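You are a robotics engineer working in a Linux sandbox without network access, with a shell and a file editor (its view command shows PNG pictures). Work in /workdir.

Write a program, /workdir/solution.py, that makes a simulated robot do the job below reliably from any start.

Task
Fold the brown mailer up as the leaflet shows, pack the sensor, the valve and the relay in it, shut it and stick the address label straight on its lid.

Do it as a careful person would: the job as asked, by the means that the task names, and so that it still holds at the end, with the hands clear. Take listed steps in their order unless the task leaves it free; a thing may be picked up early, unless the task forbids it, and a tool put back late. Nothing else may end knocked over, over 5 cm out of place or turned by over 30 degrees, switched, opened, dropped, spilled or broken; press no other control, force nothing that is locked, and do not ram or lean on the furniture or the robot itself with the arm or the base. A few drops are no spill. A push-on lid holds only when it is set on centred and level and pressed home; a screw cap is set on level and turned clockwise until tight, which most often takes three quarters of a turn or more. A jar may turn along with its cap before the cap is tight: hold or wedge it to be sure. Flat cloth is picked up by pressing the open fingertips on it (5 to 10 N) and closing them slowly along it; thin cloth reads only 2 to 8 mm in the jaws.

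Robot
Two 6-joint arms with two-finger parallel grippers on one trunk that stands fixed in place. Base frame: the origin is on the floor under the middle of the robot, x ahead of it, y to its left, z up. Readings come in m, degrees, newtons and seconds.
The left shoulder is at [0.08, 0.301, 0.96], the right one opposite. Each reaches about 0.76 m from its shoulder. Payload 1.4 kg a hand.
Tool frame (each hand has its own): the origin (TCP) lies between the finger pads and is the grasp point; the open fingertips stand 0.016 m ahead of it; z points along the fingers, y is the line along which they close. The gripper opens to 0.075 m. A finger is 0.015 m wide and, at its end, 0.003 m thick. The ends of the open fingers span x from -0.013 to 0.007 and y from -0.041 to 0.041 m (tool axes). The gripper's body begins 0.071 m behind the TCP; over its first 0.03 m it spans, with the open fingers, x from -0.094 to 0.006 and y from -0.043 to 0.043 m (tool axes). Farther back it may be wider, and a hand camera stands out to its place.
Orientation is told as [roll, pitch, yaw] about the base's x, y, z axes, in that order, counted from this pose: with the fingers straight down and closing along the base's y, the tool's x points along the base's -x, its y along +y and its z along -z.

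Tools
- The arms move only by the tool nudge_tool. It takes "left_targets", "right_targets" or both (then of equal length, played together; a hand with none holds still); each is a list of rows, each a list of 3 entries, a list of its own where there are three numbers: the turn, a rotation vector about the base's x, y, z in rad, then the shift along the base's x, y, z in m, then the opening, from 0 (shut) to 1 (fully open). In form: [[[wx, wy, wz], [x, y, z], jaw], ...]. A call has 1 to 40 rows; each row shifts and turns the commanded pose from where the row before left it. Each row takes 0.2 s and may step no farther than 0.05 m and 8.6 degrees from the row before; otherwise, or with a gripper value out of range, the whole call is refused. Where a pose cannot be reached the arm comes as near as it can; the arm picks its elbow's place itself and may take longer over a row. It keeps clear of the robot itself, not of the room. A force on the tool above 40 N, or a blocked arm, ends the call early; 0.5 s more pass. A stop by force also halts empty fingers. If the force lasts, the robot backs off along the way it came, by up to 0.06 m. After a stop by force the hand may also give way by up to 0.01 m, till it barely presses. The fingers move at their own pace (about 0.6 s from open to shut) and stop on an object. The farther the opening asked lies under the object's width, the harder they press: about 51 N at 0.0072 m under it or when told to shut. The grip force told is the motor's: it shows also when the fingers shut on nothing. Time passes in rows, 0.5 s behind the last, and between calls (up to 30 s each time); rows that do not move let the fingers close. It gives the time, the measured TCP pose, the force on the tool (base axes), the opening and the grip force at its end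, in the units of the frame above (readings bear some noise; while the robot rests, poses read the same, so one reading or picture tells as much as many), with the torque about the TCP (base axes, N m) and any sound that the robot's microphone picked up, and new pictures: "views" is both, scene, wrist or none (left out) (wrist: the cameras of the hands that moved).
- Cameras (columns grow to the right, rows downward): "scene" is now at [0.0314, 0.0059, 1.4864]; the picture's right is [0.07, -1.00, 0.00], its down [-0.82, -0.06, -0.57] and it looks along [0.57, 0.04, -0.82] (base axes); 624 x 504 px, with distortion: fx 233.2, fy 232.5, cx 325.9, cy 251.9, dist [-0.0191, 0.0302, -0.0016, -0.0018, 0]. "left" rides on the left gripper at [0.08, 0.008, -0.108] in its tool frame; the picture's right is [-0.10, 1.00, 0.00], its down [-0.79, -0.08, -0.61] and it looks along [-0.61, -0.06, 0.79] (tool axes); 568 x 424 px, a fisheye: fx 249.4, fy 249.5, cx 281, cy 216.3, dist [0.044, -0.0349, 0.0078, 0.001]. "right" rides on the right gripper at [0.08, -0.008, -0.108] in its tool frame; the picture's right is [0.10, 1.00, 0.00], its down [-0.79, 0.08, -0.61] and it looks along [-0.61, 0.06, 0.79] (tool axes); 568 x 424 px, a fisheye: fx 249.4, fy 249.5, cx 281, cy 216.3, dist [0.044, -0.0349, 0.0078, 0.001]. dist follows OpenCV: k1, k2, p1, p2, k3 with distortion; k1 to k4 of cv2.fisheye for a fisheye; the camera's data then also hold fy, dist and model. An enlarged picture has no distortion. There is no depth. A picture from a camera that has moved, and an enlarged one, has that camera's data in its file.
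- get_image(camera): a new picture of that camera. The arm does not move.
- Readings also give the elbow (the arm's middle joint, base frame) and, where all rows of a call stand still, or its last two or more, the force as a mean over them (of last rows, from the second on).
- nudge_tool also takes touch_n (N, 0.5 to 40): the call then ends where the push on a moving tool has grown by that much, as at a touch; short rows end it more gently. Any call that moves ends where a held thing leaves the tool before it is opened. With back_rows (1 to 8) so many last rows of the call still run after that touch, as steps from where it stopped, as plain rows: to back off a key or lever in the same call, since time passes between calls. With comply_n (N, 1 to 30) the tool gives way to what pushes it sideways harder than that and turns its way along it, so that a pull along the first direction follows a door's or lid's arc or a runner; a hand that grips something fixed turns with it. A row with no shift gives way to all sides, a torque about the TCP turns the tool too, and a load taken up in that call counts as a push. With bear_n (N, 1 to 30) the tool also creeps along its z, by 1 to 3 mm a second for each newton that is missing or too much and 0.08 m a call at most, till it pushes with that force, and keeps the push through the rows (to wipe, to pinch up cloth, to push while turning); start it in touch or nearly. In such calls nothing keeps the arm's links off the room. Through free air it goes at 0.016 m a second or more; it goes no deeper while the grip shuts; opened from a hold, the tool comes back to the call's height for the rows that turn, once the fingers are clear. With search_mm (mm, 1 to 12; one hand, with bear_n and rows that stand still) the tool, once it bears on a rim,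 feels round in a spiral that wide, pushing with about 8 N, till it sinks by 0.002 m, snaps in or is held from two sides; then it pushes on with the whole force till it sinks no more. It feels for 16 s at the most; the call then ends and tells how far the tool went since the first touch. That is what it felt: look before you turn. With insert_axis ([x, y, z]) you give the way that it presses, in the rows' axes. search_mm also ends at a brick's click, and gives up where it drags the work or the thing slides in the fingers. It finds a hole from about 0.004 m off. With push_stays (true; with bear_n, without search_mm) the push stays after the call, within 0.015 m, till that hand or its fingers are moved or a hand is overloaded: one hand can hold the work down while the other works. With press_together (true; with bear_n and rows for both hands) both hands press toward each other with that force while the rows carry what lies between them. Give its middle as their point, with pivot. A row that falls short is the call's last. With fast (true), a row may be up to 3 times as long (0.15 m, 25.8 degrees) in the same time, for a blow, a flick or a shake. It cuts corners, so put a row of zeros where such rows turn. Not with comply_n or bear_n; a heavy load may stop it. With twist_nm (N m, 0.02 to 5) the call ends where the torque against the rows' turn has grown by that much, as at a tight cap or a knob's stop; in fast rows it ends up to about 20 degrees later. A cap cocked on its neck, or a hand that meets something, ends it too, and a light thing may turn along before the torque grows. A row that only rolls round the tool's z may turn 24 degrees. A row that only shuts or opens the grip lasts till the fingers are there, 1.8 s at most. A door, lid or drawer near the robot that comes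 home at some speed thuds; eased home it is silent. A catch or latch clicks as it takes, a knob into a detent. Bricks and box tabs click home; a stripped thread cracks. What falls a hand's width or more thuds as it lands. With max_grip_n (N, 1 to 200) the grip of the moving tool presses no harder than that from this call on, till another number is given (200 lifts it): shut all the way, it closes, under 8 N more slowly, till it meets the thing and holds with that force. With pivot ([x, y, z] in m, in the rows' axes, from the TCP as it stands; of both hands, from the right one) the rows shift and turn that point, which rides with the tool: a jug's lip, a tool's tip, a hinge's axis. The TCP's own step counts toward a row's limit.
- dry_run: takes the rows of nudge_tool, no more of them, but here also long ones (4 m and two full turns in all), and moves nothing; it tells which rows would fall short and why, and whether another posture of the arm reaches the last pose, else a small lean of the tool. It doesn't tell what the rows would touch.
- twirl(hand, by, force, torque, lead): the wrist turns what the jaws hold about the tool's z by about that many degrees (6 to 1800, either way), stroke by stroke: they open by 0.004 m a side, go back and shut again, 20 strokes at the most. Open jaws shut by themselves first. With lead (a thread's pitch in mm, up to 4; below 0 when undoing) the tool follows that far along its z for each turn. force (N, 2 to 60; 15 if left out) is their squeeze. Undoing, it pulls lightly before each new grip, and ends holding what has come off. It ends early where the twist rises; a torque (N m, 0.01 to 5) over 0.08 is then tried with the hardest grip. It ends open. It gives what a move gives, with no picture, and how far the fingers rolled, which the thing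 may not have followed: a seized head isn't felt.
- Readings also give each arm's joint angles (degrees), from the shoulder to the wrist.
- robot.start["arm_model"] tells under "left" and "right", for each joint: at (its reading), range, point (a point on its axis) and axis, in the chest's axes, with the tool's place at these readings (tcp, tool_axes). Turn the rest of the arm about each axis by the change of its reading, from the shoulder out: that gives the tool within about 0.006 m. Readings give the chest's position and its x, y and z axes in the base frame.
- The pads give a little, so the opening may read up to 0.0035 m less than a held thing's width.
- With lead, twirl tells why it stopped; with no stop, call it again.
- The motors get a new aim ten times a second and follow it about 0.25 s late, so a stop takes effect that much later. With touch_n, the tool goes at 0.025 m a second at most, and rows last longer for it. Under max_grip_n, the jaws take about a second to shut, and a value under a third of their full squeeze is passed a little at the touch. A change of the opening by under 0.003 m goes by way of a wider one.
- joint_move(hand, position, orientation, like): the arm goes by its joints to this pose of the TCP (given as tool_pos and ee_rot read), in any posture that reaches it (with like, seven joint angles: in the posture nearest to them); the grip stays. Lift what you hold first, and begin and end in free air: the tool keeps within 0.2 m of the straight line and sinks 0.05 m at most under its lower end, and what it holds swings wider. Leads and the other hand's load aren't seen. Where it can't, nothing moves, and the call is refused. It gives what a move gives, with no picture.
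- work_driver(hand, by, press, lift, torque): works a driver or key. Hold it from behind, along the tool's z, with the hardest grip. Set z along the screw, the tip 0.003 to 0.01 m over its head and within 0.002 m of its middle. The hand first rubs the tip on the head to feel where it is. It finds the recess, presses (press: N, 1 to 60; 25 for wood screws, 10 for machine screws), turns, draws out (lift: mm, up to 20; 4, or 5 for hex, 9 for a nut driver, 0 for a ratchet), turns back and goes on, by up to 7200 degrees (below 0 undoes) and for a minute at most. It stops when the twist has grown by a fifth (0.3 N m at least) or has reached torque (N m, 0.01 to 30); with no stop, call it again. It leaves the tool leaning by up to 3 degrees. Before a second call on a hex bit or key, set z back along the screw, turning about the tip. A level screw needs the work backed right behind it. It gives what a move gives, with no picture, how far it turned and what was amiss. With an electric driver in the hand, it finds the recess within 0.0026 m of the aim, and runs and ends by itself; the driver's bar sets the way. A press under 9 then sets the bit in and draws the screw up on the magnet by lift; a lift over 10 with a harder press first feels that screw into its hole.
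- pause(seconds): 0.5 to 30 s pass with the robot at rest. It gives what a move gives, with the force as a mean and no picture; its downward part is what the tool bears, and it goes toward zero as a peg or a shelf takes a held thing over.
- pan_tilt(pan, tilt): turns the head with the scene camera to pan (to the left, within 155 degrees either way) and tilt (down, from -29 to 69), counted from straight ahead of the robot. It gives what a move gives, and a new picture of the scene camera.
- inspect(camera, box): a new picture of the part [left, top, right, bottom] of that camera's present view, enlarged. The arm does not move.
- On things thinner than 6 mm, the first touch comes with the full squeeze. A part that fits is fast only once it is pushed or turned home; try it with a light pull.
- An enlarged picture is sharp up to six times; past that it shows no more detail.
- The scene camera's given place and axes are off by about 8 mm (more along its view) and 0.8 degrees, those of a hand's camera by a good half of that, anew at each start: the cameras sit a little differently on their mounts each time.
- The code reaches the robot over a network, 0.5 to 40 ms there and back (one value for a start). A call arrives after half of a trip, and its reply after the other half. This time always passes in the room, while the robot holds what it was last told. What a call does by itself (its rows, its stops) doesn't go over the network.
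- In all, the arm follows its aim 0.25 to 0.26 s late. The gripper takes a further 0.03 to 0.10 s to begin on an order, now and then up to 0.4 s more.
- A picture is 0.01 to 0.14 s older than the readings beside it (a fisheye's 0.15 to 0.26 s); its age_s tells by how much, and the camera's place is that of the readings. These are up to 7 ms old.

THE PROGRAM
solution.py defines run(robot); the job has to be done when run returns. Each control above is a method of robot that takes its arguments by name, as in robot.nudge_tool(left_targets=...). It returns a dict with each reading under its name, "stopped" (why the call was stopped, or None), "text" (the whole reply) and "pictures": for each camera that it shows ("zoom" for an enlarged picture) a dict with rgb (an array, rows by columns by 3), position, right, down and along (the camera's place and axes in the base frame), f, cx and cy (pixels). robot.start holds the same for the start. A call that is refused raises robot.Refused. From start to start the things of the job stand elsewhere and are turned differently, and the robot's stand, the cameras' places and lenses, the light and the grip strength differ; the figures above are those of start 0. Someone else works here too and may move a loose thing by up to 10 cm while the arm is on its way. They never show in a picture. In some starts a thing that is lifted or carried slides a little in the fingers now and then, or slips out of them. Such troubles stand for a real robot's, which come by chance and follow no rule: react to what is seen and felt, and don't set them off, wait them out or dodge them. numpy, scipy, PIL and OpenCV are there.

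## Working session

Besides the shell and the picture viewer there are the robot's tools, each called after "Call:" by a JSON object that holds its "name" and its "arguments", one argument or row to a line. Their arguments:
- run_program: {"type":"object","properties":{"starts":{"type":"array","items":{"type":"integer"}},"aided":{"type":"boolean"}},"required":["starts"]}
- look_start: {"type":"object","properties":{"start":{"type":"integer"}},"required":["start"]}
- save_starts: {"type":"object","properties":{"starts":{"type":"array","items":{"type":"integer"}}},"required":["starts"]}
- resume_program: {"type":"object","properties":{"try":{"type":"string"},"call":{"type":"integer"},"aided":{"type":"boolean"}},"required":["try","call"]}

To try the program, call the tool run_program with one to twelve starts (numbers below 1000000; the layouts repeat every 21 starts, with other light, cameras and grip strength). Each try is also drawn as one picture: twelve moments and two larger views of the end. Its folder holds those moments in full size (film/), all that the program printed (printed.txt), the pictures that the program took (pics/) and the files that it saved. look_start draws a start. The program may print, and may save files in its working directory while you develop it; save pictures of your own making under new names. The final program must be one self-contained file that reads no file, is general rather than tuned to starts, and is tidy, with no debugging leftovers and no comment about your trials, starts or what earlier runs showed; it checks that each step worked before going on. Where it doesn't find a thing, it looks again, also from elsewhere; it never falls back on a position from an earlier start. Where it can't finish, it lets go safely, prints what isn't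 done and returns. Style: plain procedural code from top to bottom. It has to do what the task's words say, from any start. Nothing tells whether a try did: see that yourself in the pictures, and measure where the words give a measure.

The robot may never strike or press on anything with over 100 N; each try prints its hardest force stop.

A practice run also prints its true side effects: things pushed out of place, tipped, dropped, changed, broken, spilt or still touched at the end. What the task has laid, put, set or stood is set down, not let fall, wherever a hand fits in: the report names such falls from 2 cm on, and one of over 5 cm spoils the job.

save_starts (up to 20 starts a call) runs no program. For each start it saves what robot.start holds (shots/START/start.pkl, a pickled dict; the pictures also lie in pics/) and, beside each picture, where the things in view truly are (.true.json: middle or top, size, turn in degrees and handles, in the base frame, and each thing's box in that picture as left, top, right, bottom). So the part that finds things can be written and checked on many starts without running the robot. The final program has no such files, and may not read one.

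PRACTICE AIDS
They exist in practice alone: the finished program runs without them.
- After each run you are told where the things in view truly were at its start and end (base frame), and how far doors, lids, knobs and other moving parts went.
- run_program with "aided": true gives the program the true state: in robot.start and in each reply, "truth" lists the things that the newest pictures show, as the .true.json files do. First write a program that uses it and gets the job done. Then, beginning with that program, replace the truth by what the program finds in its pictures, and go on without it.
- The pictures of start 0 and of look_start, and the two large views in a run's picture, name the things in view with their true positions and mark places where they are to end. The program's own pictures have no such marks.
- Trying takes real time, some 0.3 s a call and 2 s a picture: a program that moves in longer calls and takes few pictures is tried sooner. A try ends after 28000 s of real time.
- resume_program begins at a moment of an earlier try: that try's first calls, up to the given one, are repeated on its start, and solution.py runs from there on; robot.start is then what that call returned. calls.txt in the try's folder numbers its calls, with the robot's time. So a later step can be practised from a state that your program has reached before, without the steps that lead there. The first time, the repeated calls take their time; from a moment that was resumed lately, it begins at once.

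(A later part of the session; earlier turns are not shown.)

Call:
{"name": "run_program", "arguments": {
  "starts": [0,1,2,3,4,5,6,7,9,10,11,12],
  "aided": true
}}

```text
start 0: the program ran to its end; ended at 226 s after 120 calls; force stops 0; side effects: parcel back is still touched; picture: runs/062_start0/film.png
truly, at the start (base frame, m): brown mailer middle [0.409, 0.076, 0.741], turned -54.0 degrees; sensor middle [0.376, 0.499, 0.748], turned 24.0 degrees; brown mailer inside top [0.413, 0.078, 0.743], turned -54.0 degrees; valve middle [0.571, 0.357, 0.749], turned 37.0 degrees; relay middle [0.295, 0.419, 0.75], turned 100.0 degrees; address label middle [0.511, -0.193, 0.815], turned -111.0 degrees; brown mailer left inner wall middle [0.293, 0.235, 0.741], turned to 0.0 degrees (shut 90.0, open 0.0); brown mailer left wall top middle [0.314, 0.207, 0.741], turned to 0.0 degrees (shut 90.0, open 0.0); brown mailer left back ear middle [0.413, 0.223, 0.741], turned to 0.0 degrees (shut 90.0, open 0.0); brown mailer left outer wall middle [0.335, 0.178, 0.741], turned to -0.0 degrees (shut 90.0, open 0.0); brown mailer left lid wing middle [0.493, 0.269, 0.741], turned to 0.0 degrees (shut 90.0, open 0.0); brown mailer left front ear middle [0.268, 0.116, 0.741], turned to -0.0 degrees (shut 90.0, open 0.0); label feeder middle [0.546, -0.206, 0.777], turned -111.0 degrees; brown mailer back wall middle [0.483, 0.13, 0.741], turned to -0.0 degrees (shut 90.0, open 0.0); brown mailer lid middle [0.556, 0.183, 0.741], turned to -0.0 degrees (shut 90.0, open 0.0); brown mailer front wall middle [0.336, 0.022, 0.741], turned to 0.0 degrees (shut 90.0, open 0.0)
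truly, at the end (base frame, m): brown mailer middle [0.393, 0.08, 0.741], turned -90.0 degrees; brown mailer inside top [0.397, 0.08, 0.743], turned -90.0 degrees; valve middle [0.571, 0.357, 0.749], turned 37.0 degrees; relay middle [0.295, 0.419, 0.75], turned 100.0 degrees; address label middle [0.511, -0.193, 0.815], turned -111.0 degrees; brown mailer back wall middle [0.485, 0.08, 0.741], turned to 0.0 degrees (shut 90.0, open 0.0); brown mailer left back ear middle [0.483, 0.177, 0.767], turned to 74.3 degrees (shut 90.0, open 0.0); brown mailer right back ear middle [0.483, -0.036, 0.742], turned to 0.1 degrees (shut 90.0, open 0.0); brown mailer right outer wall middle [0.393, -0.046, 0.742], turned to 0.0 degrees (shut 90.0, open 0.0); brown mailer right lid wing middle [0.575, -0.026, 0.742], turned to 0.1 degrees (shut 90.0, open 0.0); brown mailer left outer wall middle [0.393, 0.206, 0.742], turned to 0.1 degrees (shut 90.0, open 0.0); brown mailer lid middle [0.574, 0.08, 0.741], turned to 0.0 degrees (shut 90.0, open 0.0); brown mailer right wall top middle [0.393, -0.081, 0.742], turned to 0.0 degrees (shut 90.0, open 0.0); brown mailer left lid wing middle [0.575, 0.186, 0.742], turned to 0.1 degrees (shut 90.0, open 0.0); brown mailer right inner wall middle [0.393, -0.117, 0.742], turned to 0.0 degrees (shut 90.0, open 0.0); brown mailer left wall top middle [0.393, 0.242, 0.742], turned to -0.0 degrees (shut 90.0, open 0.0)
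truly, parts that move: brown mailer left inner wall turns from 90 (shut) to 0 (open) degrees: 0 at the start, 0 to 0 on the way, -0 at the end; brown mailer left wall top turns from 90 (shut) to 0 (open) degrees: 0 at the start, 0 to 0 on the way, -0 at the end; brown mailer left back ear turns from 90 (shut) to 0 (open) degrees: 0 at the start, 0 to 172 on the way, 74.3 at the end; brown mailer left outer wall turns from 90 (shut) to 0 (open) degrees: -0 at the start, -0 to 0.4 on the way, 0.1 at the end; brown mailer left lid wing turns from 90 (shut) to 0 (open) degrees: 0 at the start, 0 to 0.1 on the way, 0.1 at the end; brown mailer left front ear turns from 90 (shut) to 0 (open) degrees: -0 at the start, -0 to 0.1 on the way, 0 at the end; brown mailer back wall turns from 90 (shut) to 0 (open) degrees: -0 at the start, -0.1 to -0 on the way, 0 at the end; brown mailer lid turns from 90 (shut) to 0 (open) degrees: -0 at the start, -0 to 0.1 on the way, 0 at the end
FAILED in ears Failed('the edge of a flap slips off the finger') call 120

start 1: the program ran to its end; ended at 743 s after 389 calls; force stops 0; side effects: none; picture: runs/062_start1/film.png
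truly, at the start (base frame, m): brown mailer middle [0.411, 0.009, 0.741], turned -79.0 degrees; sensor middle [0.532, 0.277, 0.748], turned 169.0 degrees; brown mailer inside top [0.415, 0.01, 0.743], turned -79.0 degrees; valve middle [0.412, 0.402, 0.749], turned -170.0 degrees; relay middle [0.496, 0.401, 0.75], turned -95.0 degrees; address label middle [0.513, -0.358, 0.815], turned -112.0 degrees; brown mailer left inner wall middle [0.375, 0.203, 0.741], turned to 0.0 degrees (shut 90.0, open 0.0); brown mailer left wall top middle [0.381, 0.168, 0.741], turned to 0.0 degrees (shut 90.0, open 0.0); brown mailer left outer wall middle [0.388, 0.133, 0.741], turned to -0.0 degrees (shut 90.0, open 0.0); brown mailer left front ear middle [0.301, 0.107, 0.741], turned to -0.0 degrees (shut 90.0, open 0.0); brown mailer left back ear middle [0.478, 0.14, 0.741], turned to 0.0 degrees (shut 90.0, open 0.0); label feeder middle [0.548, -0.372, 0.777], turned -112.0 degrees; brown mailer left lid wing middle [0.57, 0.147, 0.741], turned to 0.0 degrees (shut 90.0, open 0.0); brown mailer front wall middle [0.321, -0.008, 0.741], turned to 0.0 degrees (shut 90.0, open 0.0); brown mailer right inner wall middle [0.447, -0.185, 0.741], turned to 0.0 degrees (shut 90.0, open 0.0); brown mailer back wall middle [0.501, 0.026, 0.741], turned to -0.0 degrees (shut 90.0, open 0.0)
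truly, at the end (base frame, m): brown mailer middle [0.4, -0.005, 0.741], turned -86.0 degrees; sensor middle [0.387, -0.006, 0.751], turned -177.0 degrees; address label middle [0.403, -0.021, 0.805], turned -85.0 degrees; label feeder middle [0.548, -0.372, 0.777], turned -112.0 degrees; brown mailer right wall top middle [0.407, -0.095, 0.807], turned to 87.2 degrees (shut 90.0, open 0.0); brown mailer right front ear middle [0.371, -0.097, 0.775], turned to 89.5 degrees (shut 90.0, open 0.0); brown mailer left wall top middle [0.393, 0.085, 0.807], turned to 87.5 degrees (shut 90.0, open 0.0); brown mailer right outer wall middle [0.407, -0.098, 0.774], turned to 89.5 degrees (shut 90.0, open 0.0); brown mailer left front ear middle [0.357, 0.083, 0.775], turned to 89.5 degrees (shut 90.0, open 0.0); brown mailer right inner wall middle [0.406, -0.091, 0.775], turned to 92.2 degrees (shut 90.0, open 0.0); brown mailer left outer wall middle [0.393, 0.089, 0.774], turned to 89.5 degrees (shut 90.0, open 0.0); brown mailer right lid wing middle [0.415, -0.085, 0.78], turned to 90.9 degrees (shut 90.0, open 0.0); brown mailer left inner wall middle [0.393, 0.082, 0.775], turned to 91.8 degrees (shut 90.0, open 0.0); brown mailer left lid wing middle [0.402, 0.078, 0.78], turned to 89.3 degrees (shut 90.0, open 0.0); brown mailer right back ear middle [0.443, -0.092, 0.775], turned to 89.5 degrees (shut 90.0, open 0.0); brown mailer left back ear middle [0.429, 0.088, 0.775], turned to 89.5 degrees (shut 90.0, open 0.0)
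truly, parts that move: brown mailer left inner wall turns from 90 (shut) to 0 (open) degrees: 0 at the start, 0 to 112.8 on the way, 91.8 at the end; brown mailer left wall top turns from 90 (shut) to 0 (open) degrees: 0 at the start, 0 to 96.5 on the way, 87.5 at the end; brown mailer left outer wall turns from 90 (shut) to 0 (open) degrees: -0 at the start, -0 to 90.5 on the way, 89.5 at the end; brown mailer left front ear turns from 90 (shut) to 0 (open) degrees: -0 at the start, -57.8 to 172 on the way, 89.5 at the end; brown mailer left back ear turns from 90 (shut) to 0 (open) degrees: 0 at the start, 0 to 172 on the way, 89.5 at the end; brown mailer left lid wing turns from 90 (shut) to 0 (open) degrees: 0 at the start, 0 to 172 on the way, 89.3 at the end; brown mailer front wall turns from 90 (shut) to 0 (open) degrees: 0 at the start, 0 to 156.3 on the way, 84.2 at the end; brown mailer right inner wall turns from 90 (shut) to 0 (open) degrees: 0 at the start, 0 to 115 on the way, 92.2 at the end

start 2: the program ran to its end; ended at 412 s after 213 calls; force stops 1, the hardest at 40 N; side effects: none; picture: runs/062_start2/film.png
truly, at the start (base frame, m): brown mailer middle [0.354, 0.08, 0.741], turned -106.0 degrees; sensor middle [0.54, 0.234, 0.748], turned 23.0 degrees; brown mailer inside top [0.358, 0.079, 0.743], turned -106.0 degrees; valve middle [0.318, 0.438, 0.749], turned -50.0 degrees; relay middle [0.483, 0.371, 0.75], turned -16.0 degrees; address label middle [0.435, -0.265, 0.815], turned -116.0 degrees; brown mailer right front ear middle [0.235, -0.007, 0.741], turned to -0.0 degrees (shut 90.0, open 0.0); brown mailer right outer wall middle [0.319, -0.041, 0.741], turned to -0.0 degrees (shut 90.0, open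 0.0); brown mailer left front ear middle [0.3, 0.217, 0.741], turned to -0.0 degrees (shut 90.0, open 0.0); brown mailer right wall top middle [0.31, -0.075, 0.741], turned to 0.0 degrees (shut 90.0, open 0.0); brown mailer right inner wall middle [0.3, -0.109, 0.741], turned to 0.0 degrees (shut 90.0, open 0.0); brown mailer front wall middle [0.267, 0.105, 0.741], turned to 0.0 degrees (shut 90.0, open 0.0); brown mailer left wall top middle [0.399, 0.236, 0.741], turned to 0.0 degrees (shut 90.0, open 0.0); brown mailer left inner wall middle [0.409, 0.27, 0.741], turned to 0.0 degrees (shut 90.0, open 0.0); brown mailer left outer wall middle [0.389, 0.201, 0.741], turned to -0.0 degrees (shut 90.0, open 0.0); brown mailer right back ear middle [0.409, -0.056, 0.741], turned to 0.0 degrees (shut 90.0, open 0.0)
truly, at the end (base frame, m): brown mailer middle [0.392, 0.141, 0.741], turned -90.0 degrees; sensor middle [0.583, 0.437, 0.748], turned 0.0 degrees; brown mailer inside top [0.396, 0.141, 0.743], turned -90.0 degrees; valve middle [0.579, 0.345, 0.749], turned 0.0 degrees; relay middle [0.49, 0.4, 0.75], turned 0.0 degrees; address label middle [0.435, -0.265, 0.815], turned -116.0 degrees; brown mailer left back ear middle [0.463, 0.231, 0.78], turned to 90.5 degrees (shut 90.0, open 0.0); brown mailer front wall middle [0.33, 0.141, 0.774], turned to 84.7 degrees (shut 90.0, open 0.0); brown mailer right front ear middle [0.356, 0.052, 0.775], turned to 92.0 degrees (shut 90.0, open 0.0); brown mailer left outer wall middle [0.391, 0.267, 0.742], turned to 0.1 degrees (shut 90.0, open 0.0); brown mailer left front ear middle [0.356, 0.23, 0.775], turned to 91.7 degrees (shut 90.0, open 0.0); brown mailer right outer wall middle [0.392, 0.023, 0.763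], turned to 42.0 degrees (shut 90.0, open 0.0); brown mailer left wall top middle [0.391, 0.303, 0.742], turned to 0.1 degrees (shut 90.0, open 0.0); brown mailer back wall middle [0.479, 0.141, 0.759], turned to 31.4 degrees (shut 90.0, open 0.0); brown mailer right back ear middle [0.464, 0.053, 0.78], turned to 94.1 degrees (shut 90.0, open 0.0); brown mailer right wall top middle [0.392, -0.003, 0.787], turned to 1.1 degrees (shut 90.0, open 0.0)
truly, parts that move: brown mailer right front ear turns from 90 (shut) to 0 (open) degrees: -0 at the start, -73.7 to 172 on the way, 92 at the end; brown mailer right outer wall turns from 90 (shut) to 0 (open) degrees: -0 at the start, -0.1 to 90.5 on the way, 42 at the end; brown mailer left front ear turns from 90 (shut) to 0 (open) degrees: -0 at the start, -73.7 to 172 on the way, 91.7 at the end; brown mailer right wall top turns from 90 (shut) to 0 (open) degrees: 0 at the start, 0 to 14.1 on the way, 1.1 at the end; brown mailer right inner wall turns from 90 (shut) to 0 (open) degrees: 0 at the start, 0 to 12.2 on the way, 1.3 at the end; brown mailer front wall turns from 90 (shut) to 0 (open) degrees: 0 at the start, 0 to 161.5 on the way, 84.7 at the end; brown mailer left wall top turns from 90 (shut) to 0 (open) degrees: 0 at the start, 0 to 0.1 on the way, 0.1 at the end; brown mailer left inner wall turns from 90 (shut) to 0 (open) degrees: 0 at the start, 0 to 0.1 on the way, 0 at the end
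FAILED in first_side Failed('a move ended short: stopped in row 8 (right hand): the force on the tool passed its limit at 40 N (the readings are from after the stop); the commanded pose is now the measured one') call 213

start 3: the program ran to its end; ended at 796 s after 421 calls; force stops 1, the hardest at 40 N; side effects: parcel label is still touched; picture: runs/062_start3/film.png
truly, at the start (base frame, m): brown mailer middle [0.54, -0.035, 0.742], turned 41.0 degrees; sensor middle [0.515, 0.316, 0.748], turned 94.0 degrees; brown mailer inside top [0.537, -0.032, 0.743], turned 41.0 degrees; valve middle [0.604, 0.206, 0.749], turned 36.0 degrees; relay middle [0.438, 0.277, 0.75], turned 106.0 degrees; address label middle [0.356, -0.446, 0.815], turned -78.0 degrees; brown mailer left inner wall middle [0.39, -0.163, 0.742], turned to 0.0 degrees (shut 90.0, open 0.0); brown mailer left back ear middle [0.393, -0.042, 0.742], turned to -0.0 degrees (shut 90.0, open 0.0); brown mailer left wall top middle [0.417, -0.14, 0.741], turned to 0.0 degrees (shut 90.0, open 0.0); brown mailer left outer wall middle [0.444, -0.117, 0.742], turned to -0.0 degrees (shut 90.0, open 0.0); brown mailer left lid wing middle [0.341, 0.034, 0.742], turned to 0.1 degrees (shut 90.0, open 0.0); brown mailer left front ear middle [0.51, -0.179, 0.742], turned to -0.0 degrees (shut 90.0, open 0.0); brown mailer back wall middle [0.48, 0.034, 0.742], turned to -0.0 degrees (shut 90.0, open 0.0); brown mailer lid middle [0.422, 0.103, 0.742], turned to 0.0 degrees (shut 90.0, open 0.0); brown mailer tuck flap middle [0.366, 0.168, 0.742], turned to 0.0 degrees (shut 90.0, open 0.0); brown mailer front wall middle [0.599, -0.105, 0.742], turned to 0.0 degrees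 (shut 90.0, open 0.0)
truly, at the end (base frame, m): brown mailer middle [0.401, 0.006, 0.741], turned -84.0 degrees; sensor middle [0.41, 0.006, 0.751], turned 4.0 degrees; valve middle [0.396, 0.061, 0.752], turned 4.0 degrees; address label middle [0.355, -0.446, 0.816], turned -78.0 degrees; label feeder middle [0.393, -0.438, 0.777], turned -78.0 degrees; brown mailer left wall top middle [0.392, 0.096, 0.807], turned to 87.6 degrees (shut 90.0, open 0.0); brown mailer left lid wing middle [0.394, 0.088, 0.824], turned to 91.1 degrees (shut 90.0, open 0.0); brown mailer left outer wall middle [0.391, 0.099, 0.774], turned to 89.6 degrees (shut 90.0, open 0.0); brown mailer right wall top middle [0.409, -0.083, 0.807], turned to 88.6 degrees (shut 90.0, open 0.0); brown mailer right outer wall middle [0.41, -0.087, 0.774], turned to 89.6 degrees (shut 90.0, open 0.0); brown mailer left inner wall middle [0.392, 0.092, 0.775], turned to 91.7 degrees (shut 90.0, open 0.0); brown mailer right lid wing middle [0.41, -0.074, 0.824], turned to 92.2 degrees (shut 90.0, open 0.0); brown mailer tuck flap middle [0.344, 0.001, 0.876], turned to 44.6 degrees (shut 90.0, open 0.0); brown mailer lid middle [0.417, 0.008, 0.843], turned to 53.4 degrees (shut 90.0, open 0.0); brown mailer front wall middle [0.342, 0.001, 0.774], turned to 91.2 degrees (shut 90.0, open 0.0)
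truly, parts that move: brown mailer left inner wall turns from 90 (shut) to 0 (open) degrees: 0 at the start, 0 to 106.8 on the way, 91.7 at the end; brown mailer left back ear turns from 90 (shut) to 0 (open) degrees: -0 at the start, -0 to 172 on the way, 89.5 at the end; brown mailer left wall top turns from 90 (shut) to 0 (open) degrees: 0 at the start, 0 to 94.5 on the way, 87.6 at the end; brown mailer left outer wall turns from 90 (shut) to 0 (open) degrees: -0 at the start, -0 to 90.4 on the way, 89.6 at the end; brown mailer left lid wing turns from 90 (shut) to 0 (open) degrees: 0.1 at the start, 0.1 to 172 on the way, 91.1 at the end; brown mailer left front ear turns from 90 (shut) to 0 (open) degrees: -0 at the start, -45.2 to 172 on the way, 89.5 at the end; brown mailer back wall turns from 90 (shut) to 0 (open) degrees: -0 at the start, -1.1 to 91.1 on the way, 91.1 at the end; brown mailer lid turns from 90 (shut) to 0 (open) degrees: 0 at the start, -25.7 to 89.3 on the way, 53.4 at the end
FAILED in label Failed('a move ended short: stopped in row 1 (right hand): the force on the tool passed its limit at 40 N (the readings are from after the stop); the commanded pose is now the measured one') call 421

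start 4: the program ran to its end; ended at 471 s after 256 calls; force stops 1, the hardest at 40 N; side effects: parcel front is still touched; picture: runs/062_start4/film.png
truly, at the start (base frame, m): brown mailer middle [0.434, -0.101, 0.741], turned -83.0 degrees; sensor middle [0.366, 0.317, 0.748], turned -36.0 degrees; brown mailer inside top [0.437, -0.1, 0.743], turned -83.0 degrees; valve middle [0.311, 0.195, 0.749], turned -79.0 degrees; relay middle [0.608, 0.121, 0.75], turned 1.0 degrees; address label middle [0.576, -0.438, 0.815], turned -63.0 degrees; brown mailer front wall middle [0.343, -0.112, 0.741], turned to 0.0 degrees (shut 90.0, open 0.0); brown mailer right front ear middle [0.359, -0.227, 0.741], turned to -0.0 degrees (shut 90.0, open 0.0); brown mailer left front ear middle [0.329, 0.003, 0.741], turned to -0.0 degrees (shut 90.0, open 0.0); brown mailer right outer wall middle [0.449, -0.226, 0.741], turned to -0.0 degrees (shut 90.0, open 0.0); brown mailer right wall top middle [0.454, -0.261, 0.741], turned to 0.0 degrees (shut 90.0, open 0.0); brown mailer right inner wall middle [0.458, -0.296, 0.741], turned to 0.0 degrees (shut 90.0, open 0.0); brown mailer left outer wall middle [0.418, 0.024, 0.741], turned to -0.0 degrees (shut 90.0, open 0.0); brown mailer back wall middle [0.524, -0.089, 0.741], turned to -0.0 degrees (shut 90.0, open 0.0); brown mailer left wall top middle [0.413, 0.06, 0.741], turned to 0.0 degrees (shut 90.0, open 0.0); brown mailer right back ear middle [0.538, -0.205, 0.741], turned to 0.0 degrees (shut 90.0, open 0.0)
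truly, at the end (base frame, m): brown mailer middle [0.424, -0.04, 0.741], turned -112.0 degrees; sensor middle [0.451, 0.354, 0.748], turned 0.0 degrees; brown mailer inside top [0.427, -0.041, 0.743], turned -112.0 degrees; valve middle [0.523, 0.312, 0.749], turned -2.0 degrees; relay middle [0.611, 0.353, 0.75], turned -2.0 degrees; address label middle [0.576, -0.438, 0.815], turned -63.0 degrees; brown mailer front wall middle [0.362, -0.015, 0.773], turned to 77.5 degrees (shut 90.0, open 0.0); brown mailer left front ear middle [0.42, 0.057, 0.778], turned to 92.7 degrees (shut 90.0, open 0.0); brown mailer right inner wall middle [0.349, -0.222, 0.742], turned to -0.1 degrees (shut 90.0, open 0.0); brown mailer left inner wall middle [0.464, 0.061, 0.817], turned to 65.9 degrees (shut 90.0, open 0.0); brown mailer right wall top middle [0.363, -0.19, 0.742], turned to -0.1 degrees (shut 90.0, open 0.0); brown mailer left outer wall middle [0.466, 0.065, 0.767], turned to 51.6 degrees (shut 90.0, open 0.0); brown mailer left wall top middle [0.474, 0.085, 0.796], turned to 28.5 degrees (shut 90.0, open 0.0); brown mailer right outer wall middle [0.376, -0.157, 0.742], turned to 0.1 degrees (shut 90.0, open 0.0); brown mailer right front ear middle [0.352, -0.11, 0.778], turned to 86.0 degrees (shut 90.0, open 0.0); brown mailer left back ear middle [0.518, 0.017, 0.782], turned to 94.1 degrees (shut 90.0, open 0.0)
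truly, parts that move: brown mailer front wall turns from 90 (shut) to 0 (open) degrees: 0 at the start, 0 to 146.8 on the way, 77.5 at the end; brown mailer right front ear turns from 90 (shut) to 0 (open) degrees: -0 at the start, -25.4 to 172 on the way, 86 at the end; brown mailer left front ear turns from 90 (shut) to 0 (open) degrees: -0 at the start, -25.4 to 172 on the way, 92.7 at the end; brown mailer right outer wall turns from 90 (shut) to 0 (open) degrees: -0 at the start, -0 to 3.5 on the way, 0.1 at the end; brown mailer right wall top turns from 90 (shut) to 0 (open) degrees: 0 at the start, -0.1 to 0.1 on the way, -0.1 at the end; brown mailer right inner wall turns from 90 (shut) to 0 (open) degrees: 0 at the start, -0.1 to 0.1 on the way, -0.1 at the end; brown mailer left outer wall turns from 90 (shut) to 0 (open) degrees: -0 at the start, -0 to 90.7 on the way, 51.6 at the end; brown mailer back wall turns from 90 (shut) to 0 (open) degrees: -0 at the start, -0.2 to 88.3 on the way, 40.1 at the end
FAILED in second_side Failed('a move ended short: stopped in row 27 (left hand): the force on the tool passed its limit at 40 N (the readings are from after the stop); the commanded pose is now the measured one') call 256

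start 5: the program ran to its end; ended at 523 s after 275 calls; force stops 1, the hardest at 46 N; side effects: none; picture: runs/062_start5/film.png
truly, at the start (base frame, m): brown mailer middle [0.375, -0.156, 0.741], turned -58.0 degrees; sensor middle [0.358, 0.171, 0.748], turned 119.0 degrees; brown mailer inside top [0.378, -0.154, 0.743], turned -58.0 degrees; valve middle [0.507, 0.277, 0.749], turned -22.0 degrees; relay middle [0.504, 0.167, 0.75], turned 134.0 degrees; address label middle [0.546, -0.409, 0.815], turned -54.0 degrees; brown mailer front wall middle [0.297, -0.204, 0.741], turned to 0.0 degrees (shut 90.0, open 0.0); brown mailer right front ear middle [0.36, -0.302, 0.741], turned to -0.0 degrees (shut 90.0, open 0.0); brown mailer right outer wall middle [0.441, -0.263, 0.741], turned to -0.0 degrees (shut 90.0, open 0.0); brown mailer left front ear middle [0.237, -0.105, 0.741], turned to -0.0 degrees (shut 90.0, open 0.0); brown mailer back wall middle [0.452, -0.107, 0.741], turned to -0.0 degrees (shut 90.0, open 0.0); brown mailer left outer wall middle [0.308, -0.049, 0.741], turned to -0.0 degrees (shut 90.0, open 0.0); brown mailer right wall top middle [0.46, -0.293, 0.741], turned to 0.0 degrees (shut 90.0, open 0.0); brown mailer right back ear middle [0.513, -0.207, 0.741], turned to 0.0 degrees (shut 90.0, open 0.0); brown mailer left wall top middle [0.289, -0.019, 0.741], turned to 0.0 degrees (shut 90.0, open 0.0); brown mailer right inner wall middle [0.479, -0.323, 0.741], turned to 0.0 degrees (shut 90.0, open 0.0)
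truly, at the end (base frame, m): brown mailer middle [0.412, -0.038, 0.741], turned -89.0 degrees; sensor middle [0.412, 0.317, 0.748], turned -179.0 degrees; brown mailer inside top [0.416, -0.038, 0.743], turned -89.0 degrees; valve middle [0.418, 0.017, 0.752], turned 1.0 degrees; relay middle [0.601, 0.318, 0.75], turned -179.0 degrees; address label middle [0.546, -0.409, 0.815], turned -54.0 degrees; brown mailer left lid wing middle [0.481, 0.07, 0.864], turned to 0.1 degrees (shut 90.0, open 0.0); brown mailer right wall top middle [0.414, -0.128, 0.807], turned to 88.4 degrees (shut 90.0, open 0.0); brown mailer right front ear middle [0.382, -0.129, 0.772], turned to 89.5 degrees (shut 90.0, open 0.0); brown mailer right lid wing middle [0.486, -0.143, 0.864], turned to 0.3 degrees (shut 90.0, open 0.0); brown mailer left wall top middle [0.41, 0.052, 0.807], turned to 87.5 degrees (shut 90.0, open 0.0); brown mailer left back ear middle [0.446, 0.053, 0.775], turned to 89.7 degrees (shut 90.0, open 0.0); brown mailer left outer wall middle [0.41, 0.055, 0.774], turned to 89.6 degrees (shut 90.0, open 0.0); brown mailer right outer wall middle [0.414, -0.132, 0.774], turned to 89.6 degrees (shut 90.0, open 0.0); label feeder middle [0.576, -0.387, 0.777], turned -54.0 degrees; brown mailer right inner wall middle [0.414, -0.125, 0.775], turned to 90.9 degrees (shut 90.0, open 0.0)
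truly, parts that move: brown mailer front wall turns from 90 (shut) to 0 (open) degrees: 0 at the start, 0 to 154.8 on the way, 90.6 at the end; brown mailer right front ear turns from 90 (shut) to 0 (open) degrees: -0 at the start, -52.2 to 172 on the way, 89.5 at the end; brown mailer right outer wall turns from 90 (shut) to 0 (open) degrees: -0 at the start, -0 to 90.4 on the way, 89.6 at the end; brown mailer left front ear turns from 90 (shut) to 0 (open) degrees: -0 at the start, -52.2 to 172 on the way, 89.5 at the end; brown mailer back wall turns from 90 (shut) to 0 (open) degrees: -0 at the start, -1 to 87.4 on the way, 84.1 at the end; brown mailer left outer wall turns from 90 (shut) to 0 (open) degrees: -0 at the start, -0.1 to 90.4 on the way, 89.6 at the end; brown mailer right wall top turns from 90 (shut) to 0 (open) degrees: 0 at the start, 0 to 90.8 on the way, 88.4 at the end; brown mailer right back ear turns from 90 (shut) to 0 (open) degrees: 0 at the start, 0 to 172 on the way, 89.5 at the end
FAILED in packing Failed('a move ended short: stopped in row 11 (left hand): the force on the tool passed its limit at 46 N (the readings are from after the stop); the commanded pose is now the measured one') call 275

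start 6: the program ran to its end; ended at 294 s after 167 calls; force stops 1, the hardest at 40 N; side effects: parcel back is still touched; picture: runs/062_start6/film.png
truly, at the start (base frame, m): brown mailer middle [0.448, -0.119, 0.741], turned 51.0 degrees; sensor middle [0.36, 0.202, 0.748], turned 98.0 degrees; brown mailer inside top [0.445, -0.116, 0.743], turned 51.0 degrees; valve middle [0.519, 0.158, 0.749], turned 111.0 degrees; relay middle [0.578, 0.236, 0.75], turned -174.0 degrees; address label middle [0.571, -0.378, 0.815], turned -83.0 degrees; brown mailer left inner wall middle [0.323, -0.271, 0.741], turned to 0.0 degrees (shut 90.0, open 0.0); brown mailer left wall top middle [0.345, -0.244, 0.741], turned to 0.0 degrees (shut 90.0, open 0.0); brown mailer left front ear middle [0.444, -0.266, 0.741], turned to -0.0 degrees (shut 90.0, open 0.0); label feeder middle [0.608, -0.373, 0.777], turned -83.0 degrees; brown mailer left outer wall middle [0.368, -0.216, 0.741], turned to -0.0 degrees (shut 90.0, open 0.0); brown mailer left back ear middle [0.305, -0.152, 0.741], turned to 0.0 degrees (shut 90.0, open 0.0); brown mailer front wall middle [0.519, -0.177, 0.741], turned to 0.0 degrees (shut 90.0, open 0.0)
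truly, at the end (base frame, m): brown mailer middle [0.406, -0.086, 0.742], turned -88.0 degrees; sensor middle [0.475, 0.257, 0.748], turned -180.0 degrees; brown mailer inside top [0.41, -0.086, 0.743], turned -88.0 degrees; valve middle [0.519, 0.336, 0.749], turned -179.0 degrees; relay middle [0.578, 0.236, 0.75], turned -174.0 degrees; address label middle [0.571, -0.378, 0.815], turned -83.0 degrees; brown mailer left back ear middle [0.492, 0.033, 0.745], turned to 7.8 degrees (shut 90.0, open 0.0); brown mailer back wall middle [0.497, -0.083, 0.741], turned to 0.0 degrees (shut 90.0, open 0.0); brown mailer right back ear middle [0.5, -0.199, 0.742], turned to 0.4 degrees (shut 90.0, open 0.0); brown mailer left outer wall middle [0.401, 0.04, 0.742], turned to 0.1 degrees (shut 90.0, open 0.0); brown mailer left wall top middle [0.4, 0.076, 0.742], turned to 0.2 degrees (shut 90.0, open 0.0); brown mailer left lid wing middle [0.584, 0.026, 0.742], turned to 0.4 degrees (shut 90.0, open 0.0); brown mailer left inner wall middle [0.399, 0.111, 0.742], turned to 0.0 degrees (shut 90.0, open 0.0); brown mailer right outer wall middle [0.41, -0.212, 0.742], turned to 0.0 degrees (shut 90.0, open 0.0); brown mailer lid middle [0.587, -0.08, 0.742], turned to 0.1 degrees (shut 90.0, open 0.0); brown mailer right lid wing middle [0.591, -0.186, 0.742], turned to 0.4 degrees (shut 90.0, open 0.0)
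truly, parts that move: brown mailer left inner wall turns from 90 (shut) to 0 (open) degrees: 0 at the start, 0 to 0.1 on the way, 0 at the end; brown mailer left wall top turns from 90 (shut) to 0 (open) degrees: 0 at the start, -0.1 to 0.2 on the way, 0.2 at the end; brown mailer left front ear turns from 90 (shut) to 0 (open) degrees: -0 at the start, -0 to 0.4 on the way, 0.4 at the end; brown mailer left outer wall turns from 90 (shut) to 0 (open) degrees: -0 at the start, -0 to 0.1 on the way, 0.1 at the end; brown mailer left back ear turns from 90 (shut) to 0 (open) degrees: 0 at the start, 0 to 26.1 on the way, 7.8 at the end; brown mailer front wall turns from 90 (shut) to 0 (open) degrees: 0 at the start, 0 to 0.2 on the way, 0.2 at the end; brown mailer back wall turns from 90 (shut) to 0 (open) degrees: -0 at the start, -0.1 to -0 on the way, 0 at the end; brown mailer lid turns from 90 (shut) to 0 (open) degrees: -0 at the start, -0 to 0.1 on the way, 0.1 at the end
FAILED in first_ear Failed('a move ended short: stopped in row 3 (left hand): the force on the tool passed its limit at 40 N (the readings are from after the stop); the commanded pose is now the measured one') call 167

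start 7: the program ran to its end; ended at 771 s after 407 calls; force stops 0; side effects: none; picture: runs/062_start7/film.png
truly, at the start (base frame, m): brown mailer middle [0.338, -0.001, 0.741], turned -98.0 degrees; sensor middle [0.521, 0.182, 0.748], turned -88.0 degrees; brown mailer inside top [0.342, -0.001, 0.743], turned -98.0 degrees; valve middle [0.513, 0.368, 0.749], turned 58.0 degrees; relay middle [0.464, 0.457, 0.75], turned -83.0 degrees; address label middle [0.506, -0.354, 0.815], turned -60.0 degrees; brown mailer front wall middle [0.248, 0.012, 0.741], turned to 0.0 degrees (shut 90.0, open 0.0); brown mailer right front ear middle [0.233, -0.103, 0.741], turned to -0.0 degrees (shut 90.0, open 0.0); brown mailer right outer wall middle [0.321, -0.126, 0.741], turned to -0.0 degrees (shut 90.0, open 0.0); brown mailer left inner wall middle [0.366, 0.194, 0.741], turned to 0.0 degrees (shut 90.0, open 0.0); brown mailer right wall top middle [0.315, -0.161, 0.741], turned to 0.0 degrees (shut 90.0, open 0.0); brown mailer left wall top middle [0.361, 0.159, 0.741], turned to 0.0 degrees (shut 90.0, open 0.0); brown mailer left front ear middle [0.265, 0.127, 0.741], turned to -0.0 degrees (shut 90.0, open 0.0); brown mailer back wall middle [0.429, -0.014, 0.741], turned to -0.0 degrees (shut 90.0, open 0.0); brown mailer right inner wall middle [0.31, -0.196, 0.741], turned to 0.0 degrees (shut 90.0, open 0.0); brown mailer left outer wall middle [0.356, 0.124, 0.741], turned to -0.0 degrees (shut 90.0, open 0.0)
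truly, at the end (base frame, m): brown mailer middle [0.402, 0.014, 0.741], turned -89.0 degrees; sensor middle [0.408, 0.008, 0.751], turned -2.0 degrees; address label middle [0.506, -0.354, 0.815], turned -60.0 degrees; label feeder middle [0.539, -0.335, 0.777], turned -60.0 degrees; brown mailer left wall top middle [0.401, 0.104, 0.807], turned to 88.2 degrees (shut 90.0, open 0.0); brown mailer left front ear middle [0.365, 0.104, 0.775], turned to 89.5 degrees (shut 90.0, open 0.0); brown mailer left outer wall middle [0.401, 0.108, 0.774], turned to 89.5 degrees (shut 90.0, open 0.0); brown mailer left inner wall middle [0.401, 0.1, 0.775], turned to 91.2 degrees (shut 90.0, open 0.0); brown mailer right wall top middle [0.403, -0.076, 0.807], turned to 88.5 degrees (shut 90.0, open 0.0); brown mailer right front ear middle [0.367, -0.077, 0.775], turned to 89.5 degrees (shut 90.0, open 0.0); brown mailer left lid wing middle [0.41, 0.096, 0.78], turned to 91.0 degrees (shut 90.0, open 0.0); brown mailer left back ear middle [0.437, 0.104, 0.775], turned to 89.5 degrees (shut 90.0, open 0.0); brown mailer right outer wall middle [0.403, -0.08, 0.774], turned to 89.5 degrees (shut 90.0, open 0.0); brown mailer right inner wall middle [0.403, -0.072, 0.775], turned to 90.8 degrees (shut 90.0, open 0.0); brown mailer right lid wing middle [0.412, -0.067, 0.78], turned to 91.5 degrees (shut 90.0, open 0.0); brown mailer right back ear middle [0.439, -0.076, 0.775], turned to 89.5 degrees (shut 90.0, open 0.0)
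truly, parts that move: brown mailer front wall turns from 90 (shut) to 0 (open) degrees: 0 at the start, 0 to 161.9 on the way, 84.3 at the end; brown mailer right front ear turns from 90 (shut) to 0 (open) degrees: -0 at the start, -78.3 to 172 on the way, 89.5 at the end; brown mailer right outer wall turns from 90 (shut) to 0 (open) degrees: -0 at the start, -0 to 90.4 on the way, 89.5 at the end; brown mailer left inner wall turns from 90 (shut) to 0 (open) degrees: 0 at the start, 0 to 114 on the way, 91.2 at the end; brown mailer right wall top turns from 90 (shut) to 0 (open) degrees: 0 at the start, 0 to 98.7 on the way, 88.5 at the end; brown mailer left wall top turns from 90 (shut) to 0 (open) degrees: 0 at the start, 0 to 90.5 on the way, 88.2 at the end; brown mailer left front ear turns from 90 (shut) to 0 (open) degrees: -0 at the start, -78.3 to 172 on the way, 89.5 at the end; brown mailer back wall turns from 90 (shut) to 0 (open) degrees: -0 at the start, -2 to 91 on the way, 84.2 at the end
solution.py:1788: RuntimeWarning: Mean of empty slice.
  return guess if (abs(fit.fun[:-3]) < 1.2).mean() * len(J) > (0.35 if droop else 0.55) * len(rim) else None
  ret = ret.dtype.type(ret / rcount)

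start 9: the program ran to its end; ended at 830 s after 433 calls; force stops 0; side effects: none; picture: runs/062_start9/film.png
truly, at the start (base frame, m): brown mailer middle [0.371, -0.023, 0.741], turned -95.0 degrees; sensor middle [0.407, 0.294, 0.748], turned -88.0 degrees; brown mailer inside top [0.375, -0.024, 0.743], turned -95.0 degrees; valve middle [0.479, 0.212, 0.749], turned -100.0 degrees; relay middle [0.33, 0.267, 0.75], turned 9.0 degrees; address label middle [0.569, -0.414, 0.815], turned -105.0 degrees; brown mailer right front ear middle [0.271, -0.131, 0.741], turned to -0.0 degrees (shut 90.0, open 0.0); brown mailer right outer wall middle [0.36, -0.149, 0.741], turned to -0.0 degrees (shut 90.0, open 0.0); brown mailer left inner wall middle [0.389, 0.173, 0.741], turned to 0.0 degrees (shut 90.0, open 0.0); brown mailer right wall top middle [0.357, -0.185, 0.741], turned to 0.0 degrees (shut 90.0, open 0.0); brown mailer front wall middle [0.28, -0.015, 0.741], turned to 0.0 degrees (shut 90.0, open 0.0); brown mailer left wall top middle [0.386, 0.138, 0.741], turned to 0.0 degrees (shut 90.0, open 0.0); brown mailer right inner wall middle [0.353, -0.22, 0.741], turned to 0.0 degrees (shut 90.0, open 0.0); brown mailer right back ear middle [0.451, -0.147, 0.741], turned to 0.0 degrees (shut 90.0, open 0.0); brown mailer left outer wall middle [0.383, 0.102, 0.741], turned to -0.0 degrees (shut 90.0, open 0.0); brown mailer back wall middle [0.463, -0.032, 0.741], turned to -0.0 degrees (shut 90.0, open 0.0)
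truly, at the end (base frame, m): brown mailer middle [0.391, -0.029, 0.741], turned -84.0 degrees; sensor middle [0.377, -0.03, 0.751], turned -174.0 degrees; address label middle [0.384, -0.05, 0.805], turned -83.0 degrees; brown mailer right wall top middle [0.401, -0.119, 0.807], turned to 82.3 degrees (shut 90.0, open 0.0); brown mailer right front ear middle [0.367, -0.123, 0.774], turned to 89.5 degrees (shut 90.0, open 0.0); brown mailer right outer wall middle [0.401, -0.122, 0.774], turned to 89.6 degrees (shut 90.0, open 0.0); brown mailer right inner wall middle [0.401, -0.115, 0.775], turned to 97.0 degrees (shut 90.0, open 0.0); brown mailer right lid wing middle [0.409, -0.109, 0.78], turned to 91.8 degrees (shut 90.0, open 0.0); brown mailer right back ear middle [0.437, -0.115, 0.775], turned to 89.5 degrees (shut 90.0, open 0.0); brown mailer left wall top middle [0.382, 0.06, 0.807], turned to 83.6 degrees (shut 90.0, open 0.0); label feeder middle [0.606, -0.424, 0.777], turned -105.0 degrees; brown mailer left front ear middle [0.348, 0.056, 0.774], turned to 89.5 degrees (shut 90.0, open 0.0); brown mailer left outer wall middle [0.381, 0.064, 0.774], turned to 89.6 degrees (shut 90.0, open 0.0); brown mailer left inner wall middle [0.382, 0.056, 0.775], turned to 95.8 degrees (shut 90.0, open 0.0); brown mailer left lid wing middle [0.391, 0.052, 0.78], turned to 91.8 degrees (shut 90.0, open 0.0); brown mailer front wall middle [0.331, -0.036, 0.774], turned to 87.2 degrees (shut 90.0, open 0.0)
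truly, parts that move: brown mailer right front ear turns from 90 (shut) to 0 (open) degrees: -0 at the start, -36.4 to 172 on the way, 89.5 at the end; brown mailer right outer wall turns from 90 (shut) to 0 (open) degrees: -0 at the start, -0 to 90.5 on the way, 89.6 at the end; brown mailer left inner wall turns from 90 (shut) to 0 (open) degrees: 0 at the start, 0 to 113 on the way, 95.8 at the end; brown mailer right wall top turns from 90 (shut) to 0 (open) degrees: 0 at the start, 0 to 87.9 on the way, 82.3 at the end; brown mailer front wall turns from 90 (shut) to 0 (open) degrees: 0 at the start, 0 to 150.4 on the way, 87.2 at the end; brown mailer left wall top turns from 90 (shut) to 0 (open) degrees: 0 at the start, 0 to 89.1 on the way, 83.6 at the end; brown mailer right inner wall turns from 90 (shut) to 0 (open) degrees: 0 at the start, 0 to 112.3 on the way, 97 at the end; brown mailer right back ear turns from 90 (shut) to 0 (open) degrees: 0 at the start, 0 to 172 on the way, 89.5 at the end

start 10: the program ran to its end; ended at 578 s after 294 calls; force stops 0; side effects: none; picture: runs/062_start10/film.png
truly, at the start (base frame, m): brown mailer middle [0.495, 0.05, 0.741], turned 144.0 degrees; sensor middle [0.477, 0.463, 0.748], turned -39.0 degrees; brown mailer inside top [0.493, 0.046, 0.743], turned 144.0 degrees; valve middle [0.413, 0.331, 0.749], turned 20.0 degrees; relay middle [0.593, 0.321, 0.75], turned 124.0 degrees; address label middle [0.558, -0.38, 0.815], turned -82.0 degrees; brown mailer right lid wing middle [0.302, -0.036, 0.741], turned to -0.0 degrees (shut 90.0, open 0.0); brown mailer right back ear middle [0.348, 0.045, 0.741], turned to -0.0 degrees (shut 90.0, open 0.0); brown mailer lid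 middle [0.389, -0.098, 0.741], turned to -0.0 degrees (shut 90.0, open 0.0); brown mailer tuck flap middle [0.338, -0.167, 0.741], turned to -0.0 degrees (shut 90.0, open 0.0); brown mailer back wall middle [0.441, -0.025, 0.741], turned to -0.0 degrees (shut 90.0, open 0.0); brown mailer right outer wall middle [0.393, 0.123, 0.741], turned to -0.0 degrees (shut 90.0, open 0.0); brown mailer right wall top middle [0.364, 0.144, 0.741], turned to -0.0 degrees (shut 90.0, open 0.0); brown mailer right inner wall middle [0.335, 0.165, 0.741], turned to -0.0 degrees (shut 90.0, open 0.0); brown mailer left lid wing middle [0.474, -0.16, 0.741], turned to 0.0 degrees (shut 90.0, open 0.0); brown mailer left back ear middle [0.536, -0.092, 0.741], turned to 0.0 degrees (shut 90.0, open 0.0)
truly, at the end (base frame, m): brown mailer middle [0.429, -0.009, 0.741], turned -89.0 degrees; sensor middle [0.477, 0.463, 0.748], turned -39.0 degrees; brown mailer inside top [0.433, -0.009, 0.743], turned -89.0 degrees; valve middle [0.433, 0.133, 0.749], turned -1.0 degrees; relay middle [0.593, 0.321, 0.75], turned 124.0 degrees; address label middle [0.558, -0.38, 0.815], turned -82.0 degrees; brown mailer right wall top middle [0.43, -0.1, 0.807], turned to 85.8 degrees (shut 90.0, open 0.0); brown mailer right front ear middle [0.398, -0.1, 0.772], turned to 89.5 degrees (shut 90.0, open 0.0); label feeder middle [0.595, -0.375, 0.777], turned -82.0 degrees; brown mailer right lid wing middle [0.502, -0.115, 0.864], turned to 0.4 degrees (shut 90.0, open 0.0); brown mailer right outer wall middle [0.43, -0.103, 0.774], turned to 89.6 degrees (shut 90.0, open 0.0); brown mailer right inner wall middle [0.43, -0.096, 0.775], turned to 93.6 degrees (shut 90.0, open 0.0); brown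 mailer left wall top middle [0.428, 0.081, 0.807], turned to 83.9 degrees (shut 90.0, open 0.0); brown mailer left lid wing middle [0.5, 0.098, 0.864], turned to 0.3 degrees (shut 90.0, open 0.0); brown mailer right back ear middle [0.466, -0.099, 0.775], turned to 89.5 degrees (shut 90.0, open 0.0); brown mailer left outer wall middle [0.428, 0.084, 0.774], turned to 89.6 degrees (shut 90.0, open 0.0)
truly, parts that move: brown mailer right lid wing turns from 90 (shut) to 0 (open) degrees: -0 at the start, -0 to 0.5 on the way, 0.4 at the end; brown mailer right back ear turns from 90 (shut) to 0 (open) degrees: -0 at the start, -0 to 172 on the way, 89.5 at the end; brown mailer lid turns from 90 (shut) to 0 (open) degrees: -0 at the start, -0.6 to 0.1 on the way, -0.4 at the end; brown mailer tuck flap turns from 90 (shut) to 0 (open) degrees: -0 at the start, -0 to 0.2 on the way, 0.1 at the end; brown mailer back wall turns from 90 (shut) to 0 (open) degrees: -0 at the start, -0.1 to 88.5 on the way, 83.9 at the end; brown mailer right outer wall turns from 90 (shut) to 0 (open) degrees: -0 at the start, -0 to 90.4 on the way, 89.6 at the end; brown mailer right wall top turns from 90 (shut) to 0 (open) degrees: -0 at the start, -0.1 to 88.5 on the way, 85.8 at the end; brown mailer right inner wall turns from 90 (shut) to 0 (open) degrees: -0 at the start, -0 to 115.2 on the way, 93.6 at the end
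FAILED in packing Failed('the valve is out of reach') call 294

start 11: the program ran to its end; ended at 800 s after 423 calls; force stops 0; side effects: none; picture: runs/062_start11/film.png
truly, at the start (base frame, m): brown mailer middle [0.368, -0.007, 0.741], turned -88.0 degrees; sensor middle [0.412, 0.376, 0.748], turned -161.0 degrees; brown mailer inside top [0.372, -0.007, 0.743], turned -88.0 degrees; valve middle [0.42, 0.253, 0.749], turned 160.0 degrees; relay middle [0.67, 0.129, 0.75], turned -123.0 degrees; address label middle [0.506, -0.389, 0.815], turned -113.0 degrees; brown mailer left inner wall middle [0.36, 0.19, 0.741], turned to 0.0 degrees (shut 90.0, open 0.0); brown mailer left wall top middle [0.361, 0.154, 0.741], turned to 0.0 degrees (shut 90.0, open 0.0); brown mailer left outer wall middle [0.363, 0.118, 0.741], turned to -0.0 degrees (shut 90.0, open 0.0); brown mailer left front ear middle [0.273, 0.105, 0.741], turned to -0.0 degrees (shut 90.0, open 0.0); brown mailer left back ear middle [0.454, 0.113, 0.741], turned to 0.0 degrees (shut 90.0, open 0.0); brown mailer right front ear middle [0.283, -0.127, 0.741], turned to -0.0 degrees (shut 90.0, open 0.0); brown mailer front wall middle [0.277, -0.011, 0.741], turned to 0.0 degrees (shut 90.0, open 0.0); brown mailer right outer wall middle [0.374, -0.133, 0.741], turned to -0.0 degrees (shut 90.0, open 0.0); brown mailer right wall top middle [0.375, -0.169, 0.741], turned to 0.0 degrees (shut 90.0, open 0.0); brown mailer left lid wing middle [0.546, 0.106, 0.741], turned to 0.0 degrees (shut 90.0, open 0.0)
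truly, at the end (base frame, m): brown mailer middle [0.405, 0.001, 0.741], turned -84.0 degrees; sensor middle [0.403, -0.004, 0.751], turned -175.0 degrees; address label middle [0.405, -0.026, 0.805], turned -83.0 degrees; label feeder middle [0.54, -0.405, 0.777], turned -113.0 degrees; brown mailer left wall top middle [0.395, 0.091, 0.807], turned to 88.2 degrees (shut 90.0, open 0.0); brown mailer right front ear middle [0.38, -0.092, 0.775], turned to 89.5 degrees (shut 90.0, open 0.0); brown mailer right wall top middle [0.415, -0.089, 0.807], turned to 88.3 degrees (shut 90.0, open 0.0); brown mailer left front ear middle [0.36, 0.087, 0.775], turned to 89.5 degrees (shut 90.0, open 0.0); brown mailer left outer wall middle [0.395, 0.094, 0.774], turned to 89.5 degrees (shut 90.0, open 0.0); brown mailer left inner wall middle [0.396, 0.087, 0.775], turned to 91.1 degrees (shut 90.0, open 0.0); brown mailer right outer wall middle [0.416, -0.092, 0.774], turned to 89.5 degrees (shut 90.0, open 0.0); brown mailer left lid wing middle [0.405, 0.083, 0.78], turned to 91.2 degrees (shut 90.0, open 0.0); brown mailer right inner wall middle [0.415, -0.085, 0.775], turned to 91.1 degrees (shut 90.0, open 0.0); brown mailer left back ear middle [0.431, 0.095, 0.775], turned to 89.5 degrees (shut 90.0, open 0.0); brown mailer right lid wing middle [0.423, -0.079, 0.78], turned to 91.4 degrees (shut 90.0, open 0.0); brown mailer right back ear middle [0.451, -0.085, 0.775], turned to 89.5 degrees (shut 90.0, open 0.0)
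truly, parts that move: brown mailer left inner wall turns from 90 (shut) to 0 (open) degrees: 0 at the start, 0 to 112.9 on the way, 91.1 at the end; brown mailer left wall top turns from 90 (shut) to 0 (open) degrees: 0 at the start, 0 to 98.4 on the way, 88.2 at the end; brown mailer left outer wall turns from 90 (shut) to 0 (open) degrees: -0 at the start, -0 to 90.5 on the way, 89.5 at the end; brown mailer left front ear turns from 90 (shut) to 0 (open) degrees: -0 at the start, -53.8 to 172 on the way, 89.5 at the end; brown mailer left back ear turns from 90 (shut) to 0 (open) degrees: 0 at the start, 0 to 172 on the way, 89.5 at the end; brown mailer right front ear turns from 90 (shut) to 0 (open) degrees: -0 at the start, -53.8 to 172 on the way, 89.5 at the end; brown mailer front wall turns from 90 (shut) to 0 (open) degrees: 0 at the start, 0 to 155.2 on the way, 84.3 at the end; brown mailer right outer wall turns from 90 (shut) to 0 (open) degrees: -0 at the start, -0 to 90.4 on the way, 89.5 at the end

start 12: the program ran to its end; ended at 809 s after 430 calls; force stops 0; side effects: none; picture: runs/062_start12/film.png
truly, at the start (base frame, m): brown mailer middle [0.434, -0.038, 0.741], turned -122.0 degrees; sensor middle [0.343, 0.166, 0.748], turned 138.0 degrees; brown mailer inside top [0.438, -0.04, 0.743], turned -122.0 degrees; valve middle [0.352, 0.286, 0.749], turned 103.0 degrees; relay middle [0.612, 0.298, 0.75], turned 16.0 degrees; address label middle [0.389, -0.476, 0.815], turned -60.0 degrees; brown mailer left front ear middle [0.419, 0.108, 0.741], turned to -0.0 degrees (shut 90.0, open 0.0); brown mailer right front ear middle [0.296, -0.089, 0.741], turned to -0.0 degrees (shut 90.0, open 0.0); brown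 mailer front wall middle [0.357, 0.01, 0.741], turned to 0.0 degrees (shut 90.0, open 0.0); brown mailer right outer wall middle [0.368, -0.145, 0.741], turned to -0.0 degrees (shut 90.0, open 0.0); brown mailer right wall top middle [0.349, -0.175, 0.741], turned to 0.0 degrees (shut 90.0, open 0.0); brown mailer right inner wall middle [0.33, -0.205, 0.741], turned to 0.0 degrees (shut 90.0, open 0.0); brown mailer left wall top middle [0.52, 0.099, 0.741], turned to 0.0 degrees (shut 90.0, open 0.0); brown mailer left outer wall middle [0.501, 0.069, 0.741], turned to -0.0 degrees (shut 90.0, open 0.0); brown mailer left inner wall middle [0.539, 0.129, 0.741], turned to 0.0 degrees (shut 90.0, open 0.0); brown mailer right back ear middle [0.449, -0.184, 0.741], turned to 0.0 degrees (shut 90.0, open 0.0)
truly, at the end (base frame, m): brown mailer middle [0.41, -0.001, 0.741], turned -77.0 degrees; sensor middle [0.4, -0.001, 0.751], turned -170.0 degrees; brown mailer inside top [0.414, 0.0, 0.743], turned -77.0 degrees; valve middle [0.399, 0.057, 0.752], turned 13.0 degrees; address label middle [0.422, -0.015, 0.84], turned -77.0 degrees; label feeder middle [0.422, -0.458, 0.777], turned -60.0 degrees; brown mailer left wall top middle [0.39, 0.087, 0.807], turned to 82.4 degrees (shut 90.0, open 0.0); brown mailer left lid wing middle [0.388, 0.078, 0.816], turned to 90.0 degrees (shut 90.0, open 0.0); brown mailer left outer wall middle [0.389, 0.09, 0.774], turned to 89.6 degrees (shut 90.0, open 0.0); brown mailer left front ear middle [0.358, 0.079, 0.772], turned to 89.5 degrees (shut 90.0, open 0.0); brown mailer left inner wall middle [0.39, 0.083, 0.775], turned to 96.9 degrees (shut 90.0, open 0.0); brown mailer left back ear middle [0.421, 0.094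, 0.773], turned to 89.7 degrees (shut 90.0, open 0.0); brown mailer right wall top middle [0.431, -0.089, 0.807], turned to 85.2 degrees (shut 90.0, open 0.0); brown mailer right lid wing middle [0.426, -0.081, 0.816], turned to 91.1 degrees (shut 90.0, open 0.0); brown mailer right outer wall middle [0.432, -0.092, 0.774], turned to 89.6 degrees (shut 90.0, open 0.0); brown mailer right inner wall middle [0.43, -0.085, 0.775], turned to 94.1 degrees (shut 90.0, open 0.0)
truly, parts that move: brown mailer left front ear turns from 90 (shut) to 0 (open) degrees: -0 at the start, -33 to 172 on the way, 89.5 at the end; brown mailer right front ear turns from 90 (shut) to 0 (open) degrees: -0 at the start, -33 to 172 on the way, 89.5 at the end; brown mailer front wall turns from 90 (shut) to 0 (open) degrees: 0 at the start, 0 to 149.4 on the way, 91.2 at the end; brown mailer right outer wall turns from 90 (shut) to 0 (open) degrees: -0 at the start, -0 to 90.4 on the way, 89.6 at the end; brown mailer right wall top turns from 90 (shut) to 0 (open) degrees: 0 at the start, 0 to 89.1 on the way, 85.2 at the end; brown mailer right inner wall turns from 90 (shut) to 0 (open) degrees: 0 at the start, 0 to 117.7 on the way, 94.1 at the end; brown mailer left wall top turns from 90 (shut) to 0 (open) degrees: 0 at the start, 0 to 83 on the way, 82.4 at the end; brown mailer left outer wall turns from 90 (shut) to 0 (open) degrees: -0 at the start, -0 to 90.4 on the way, 89.6 at the end
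```

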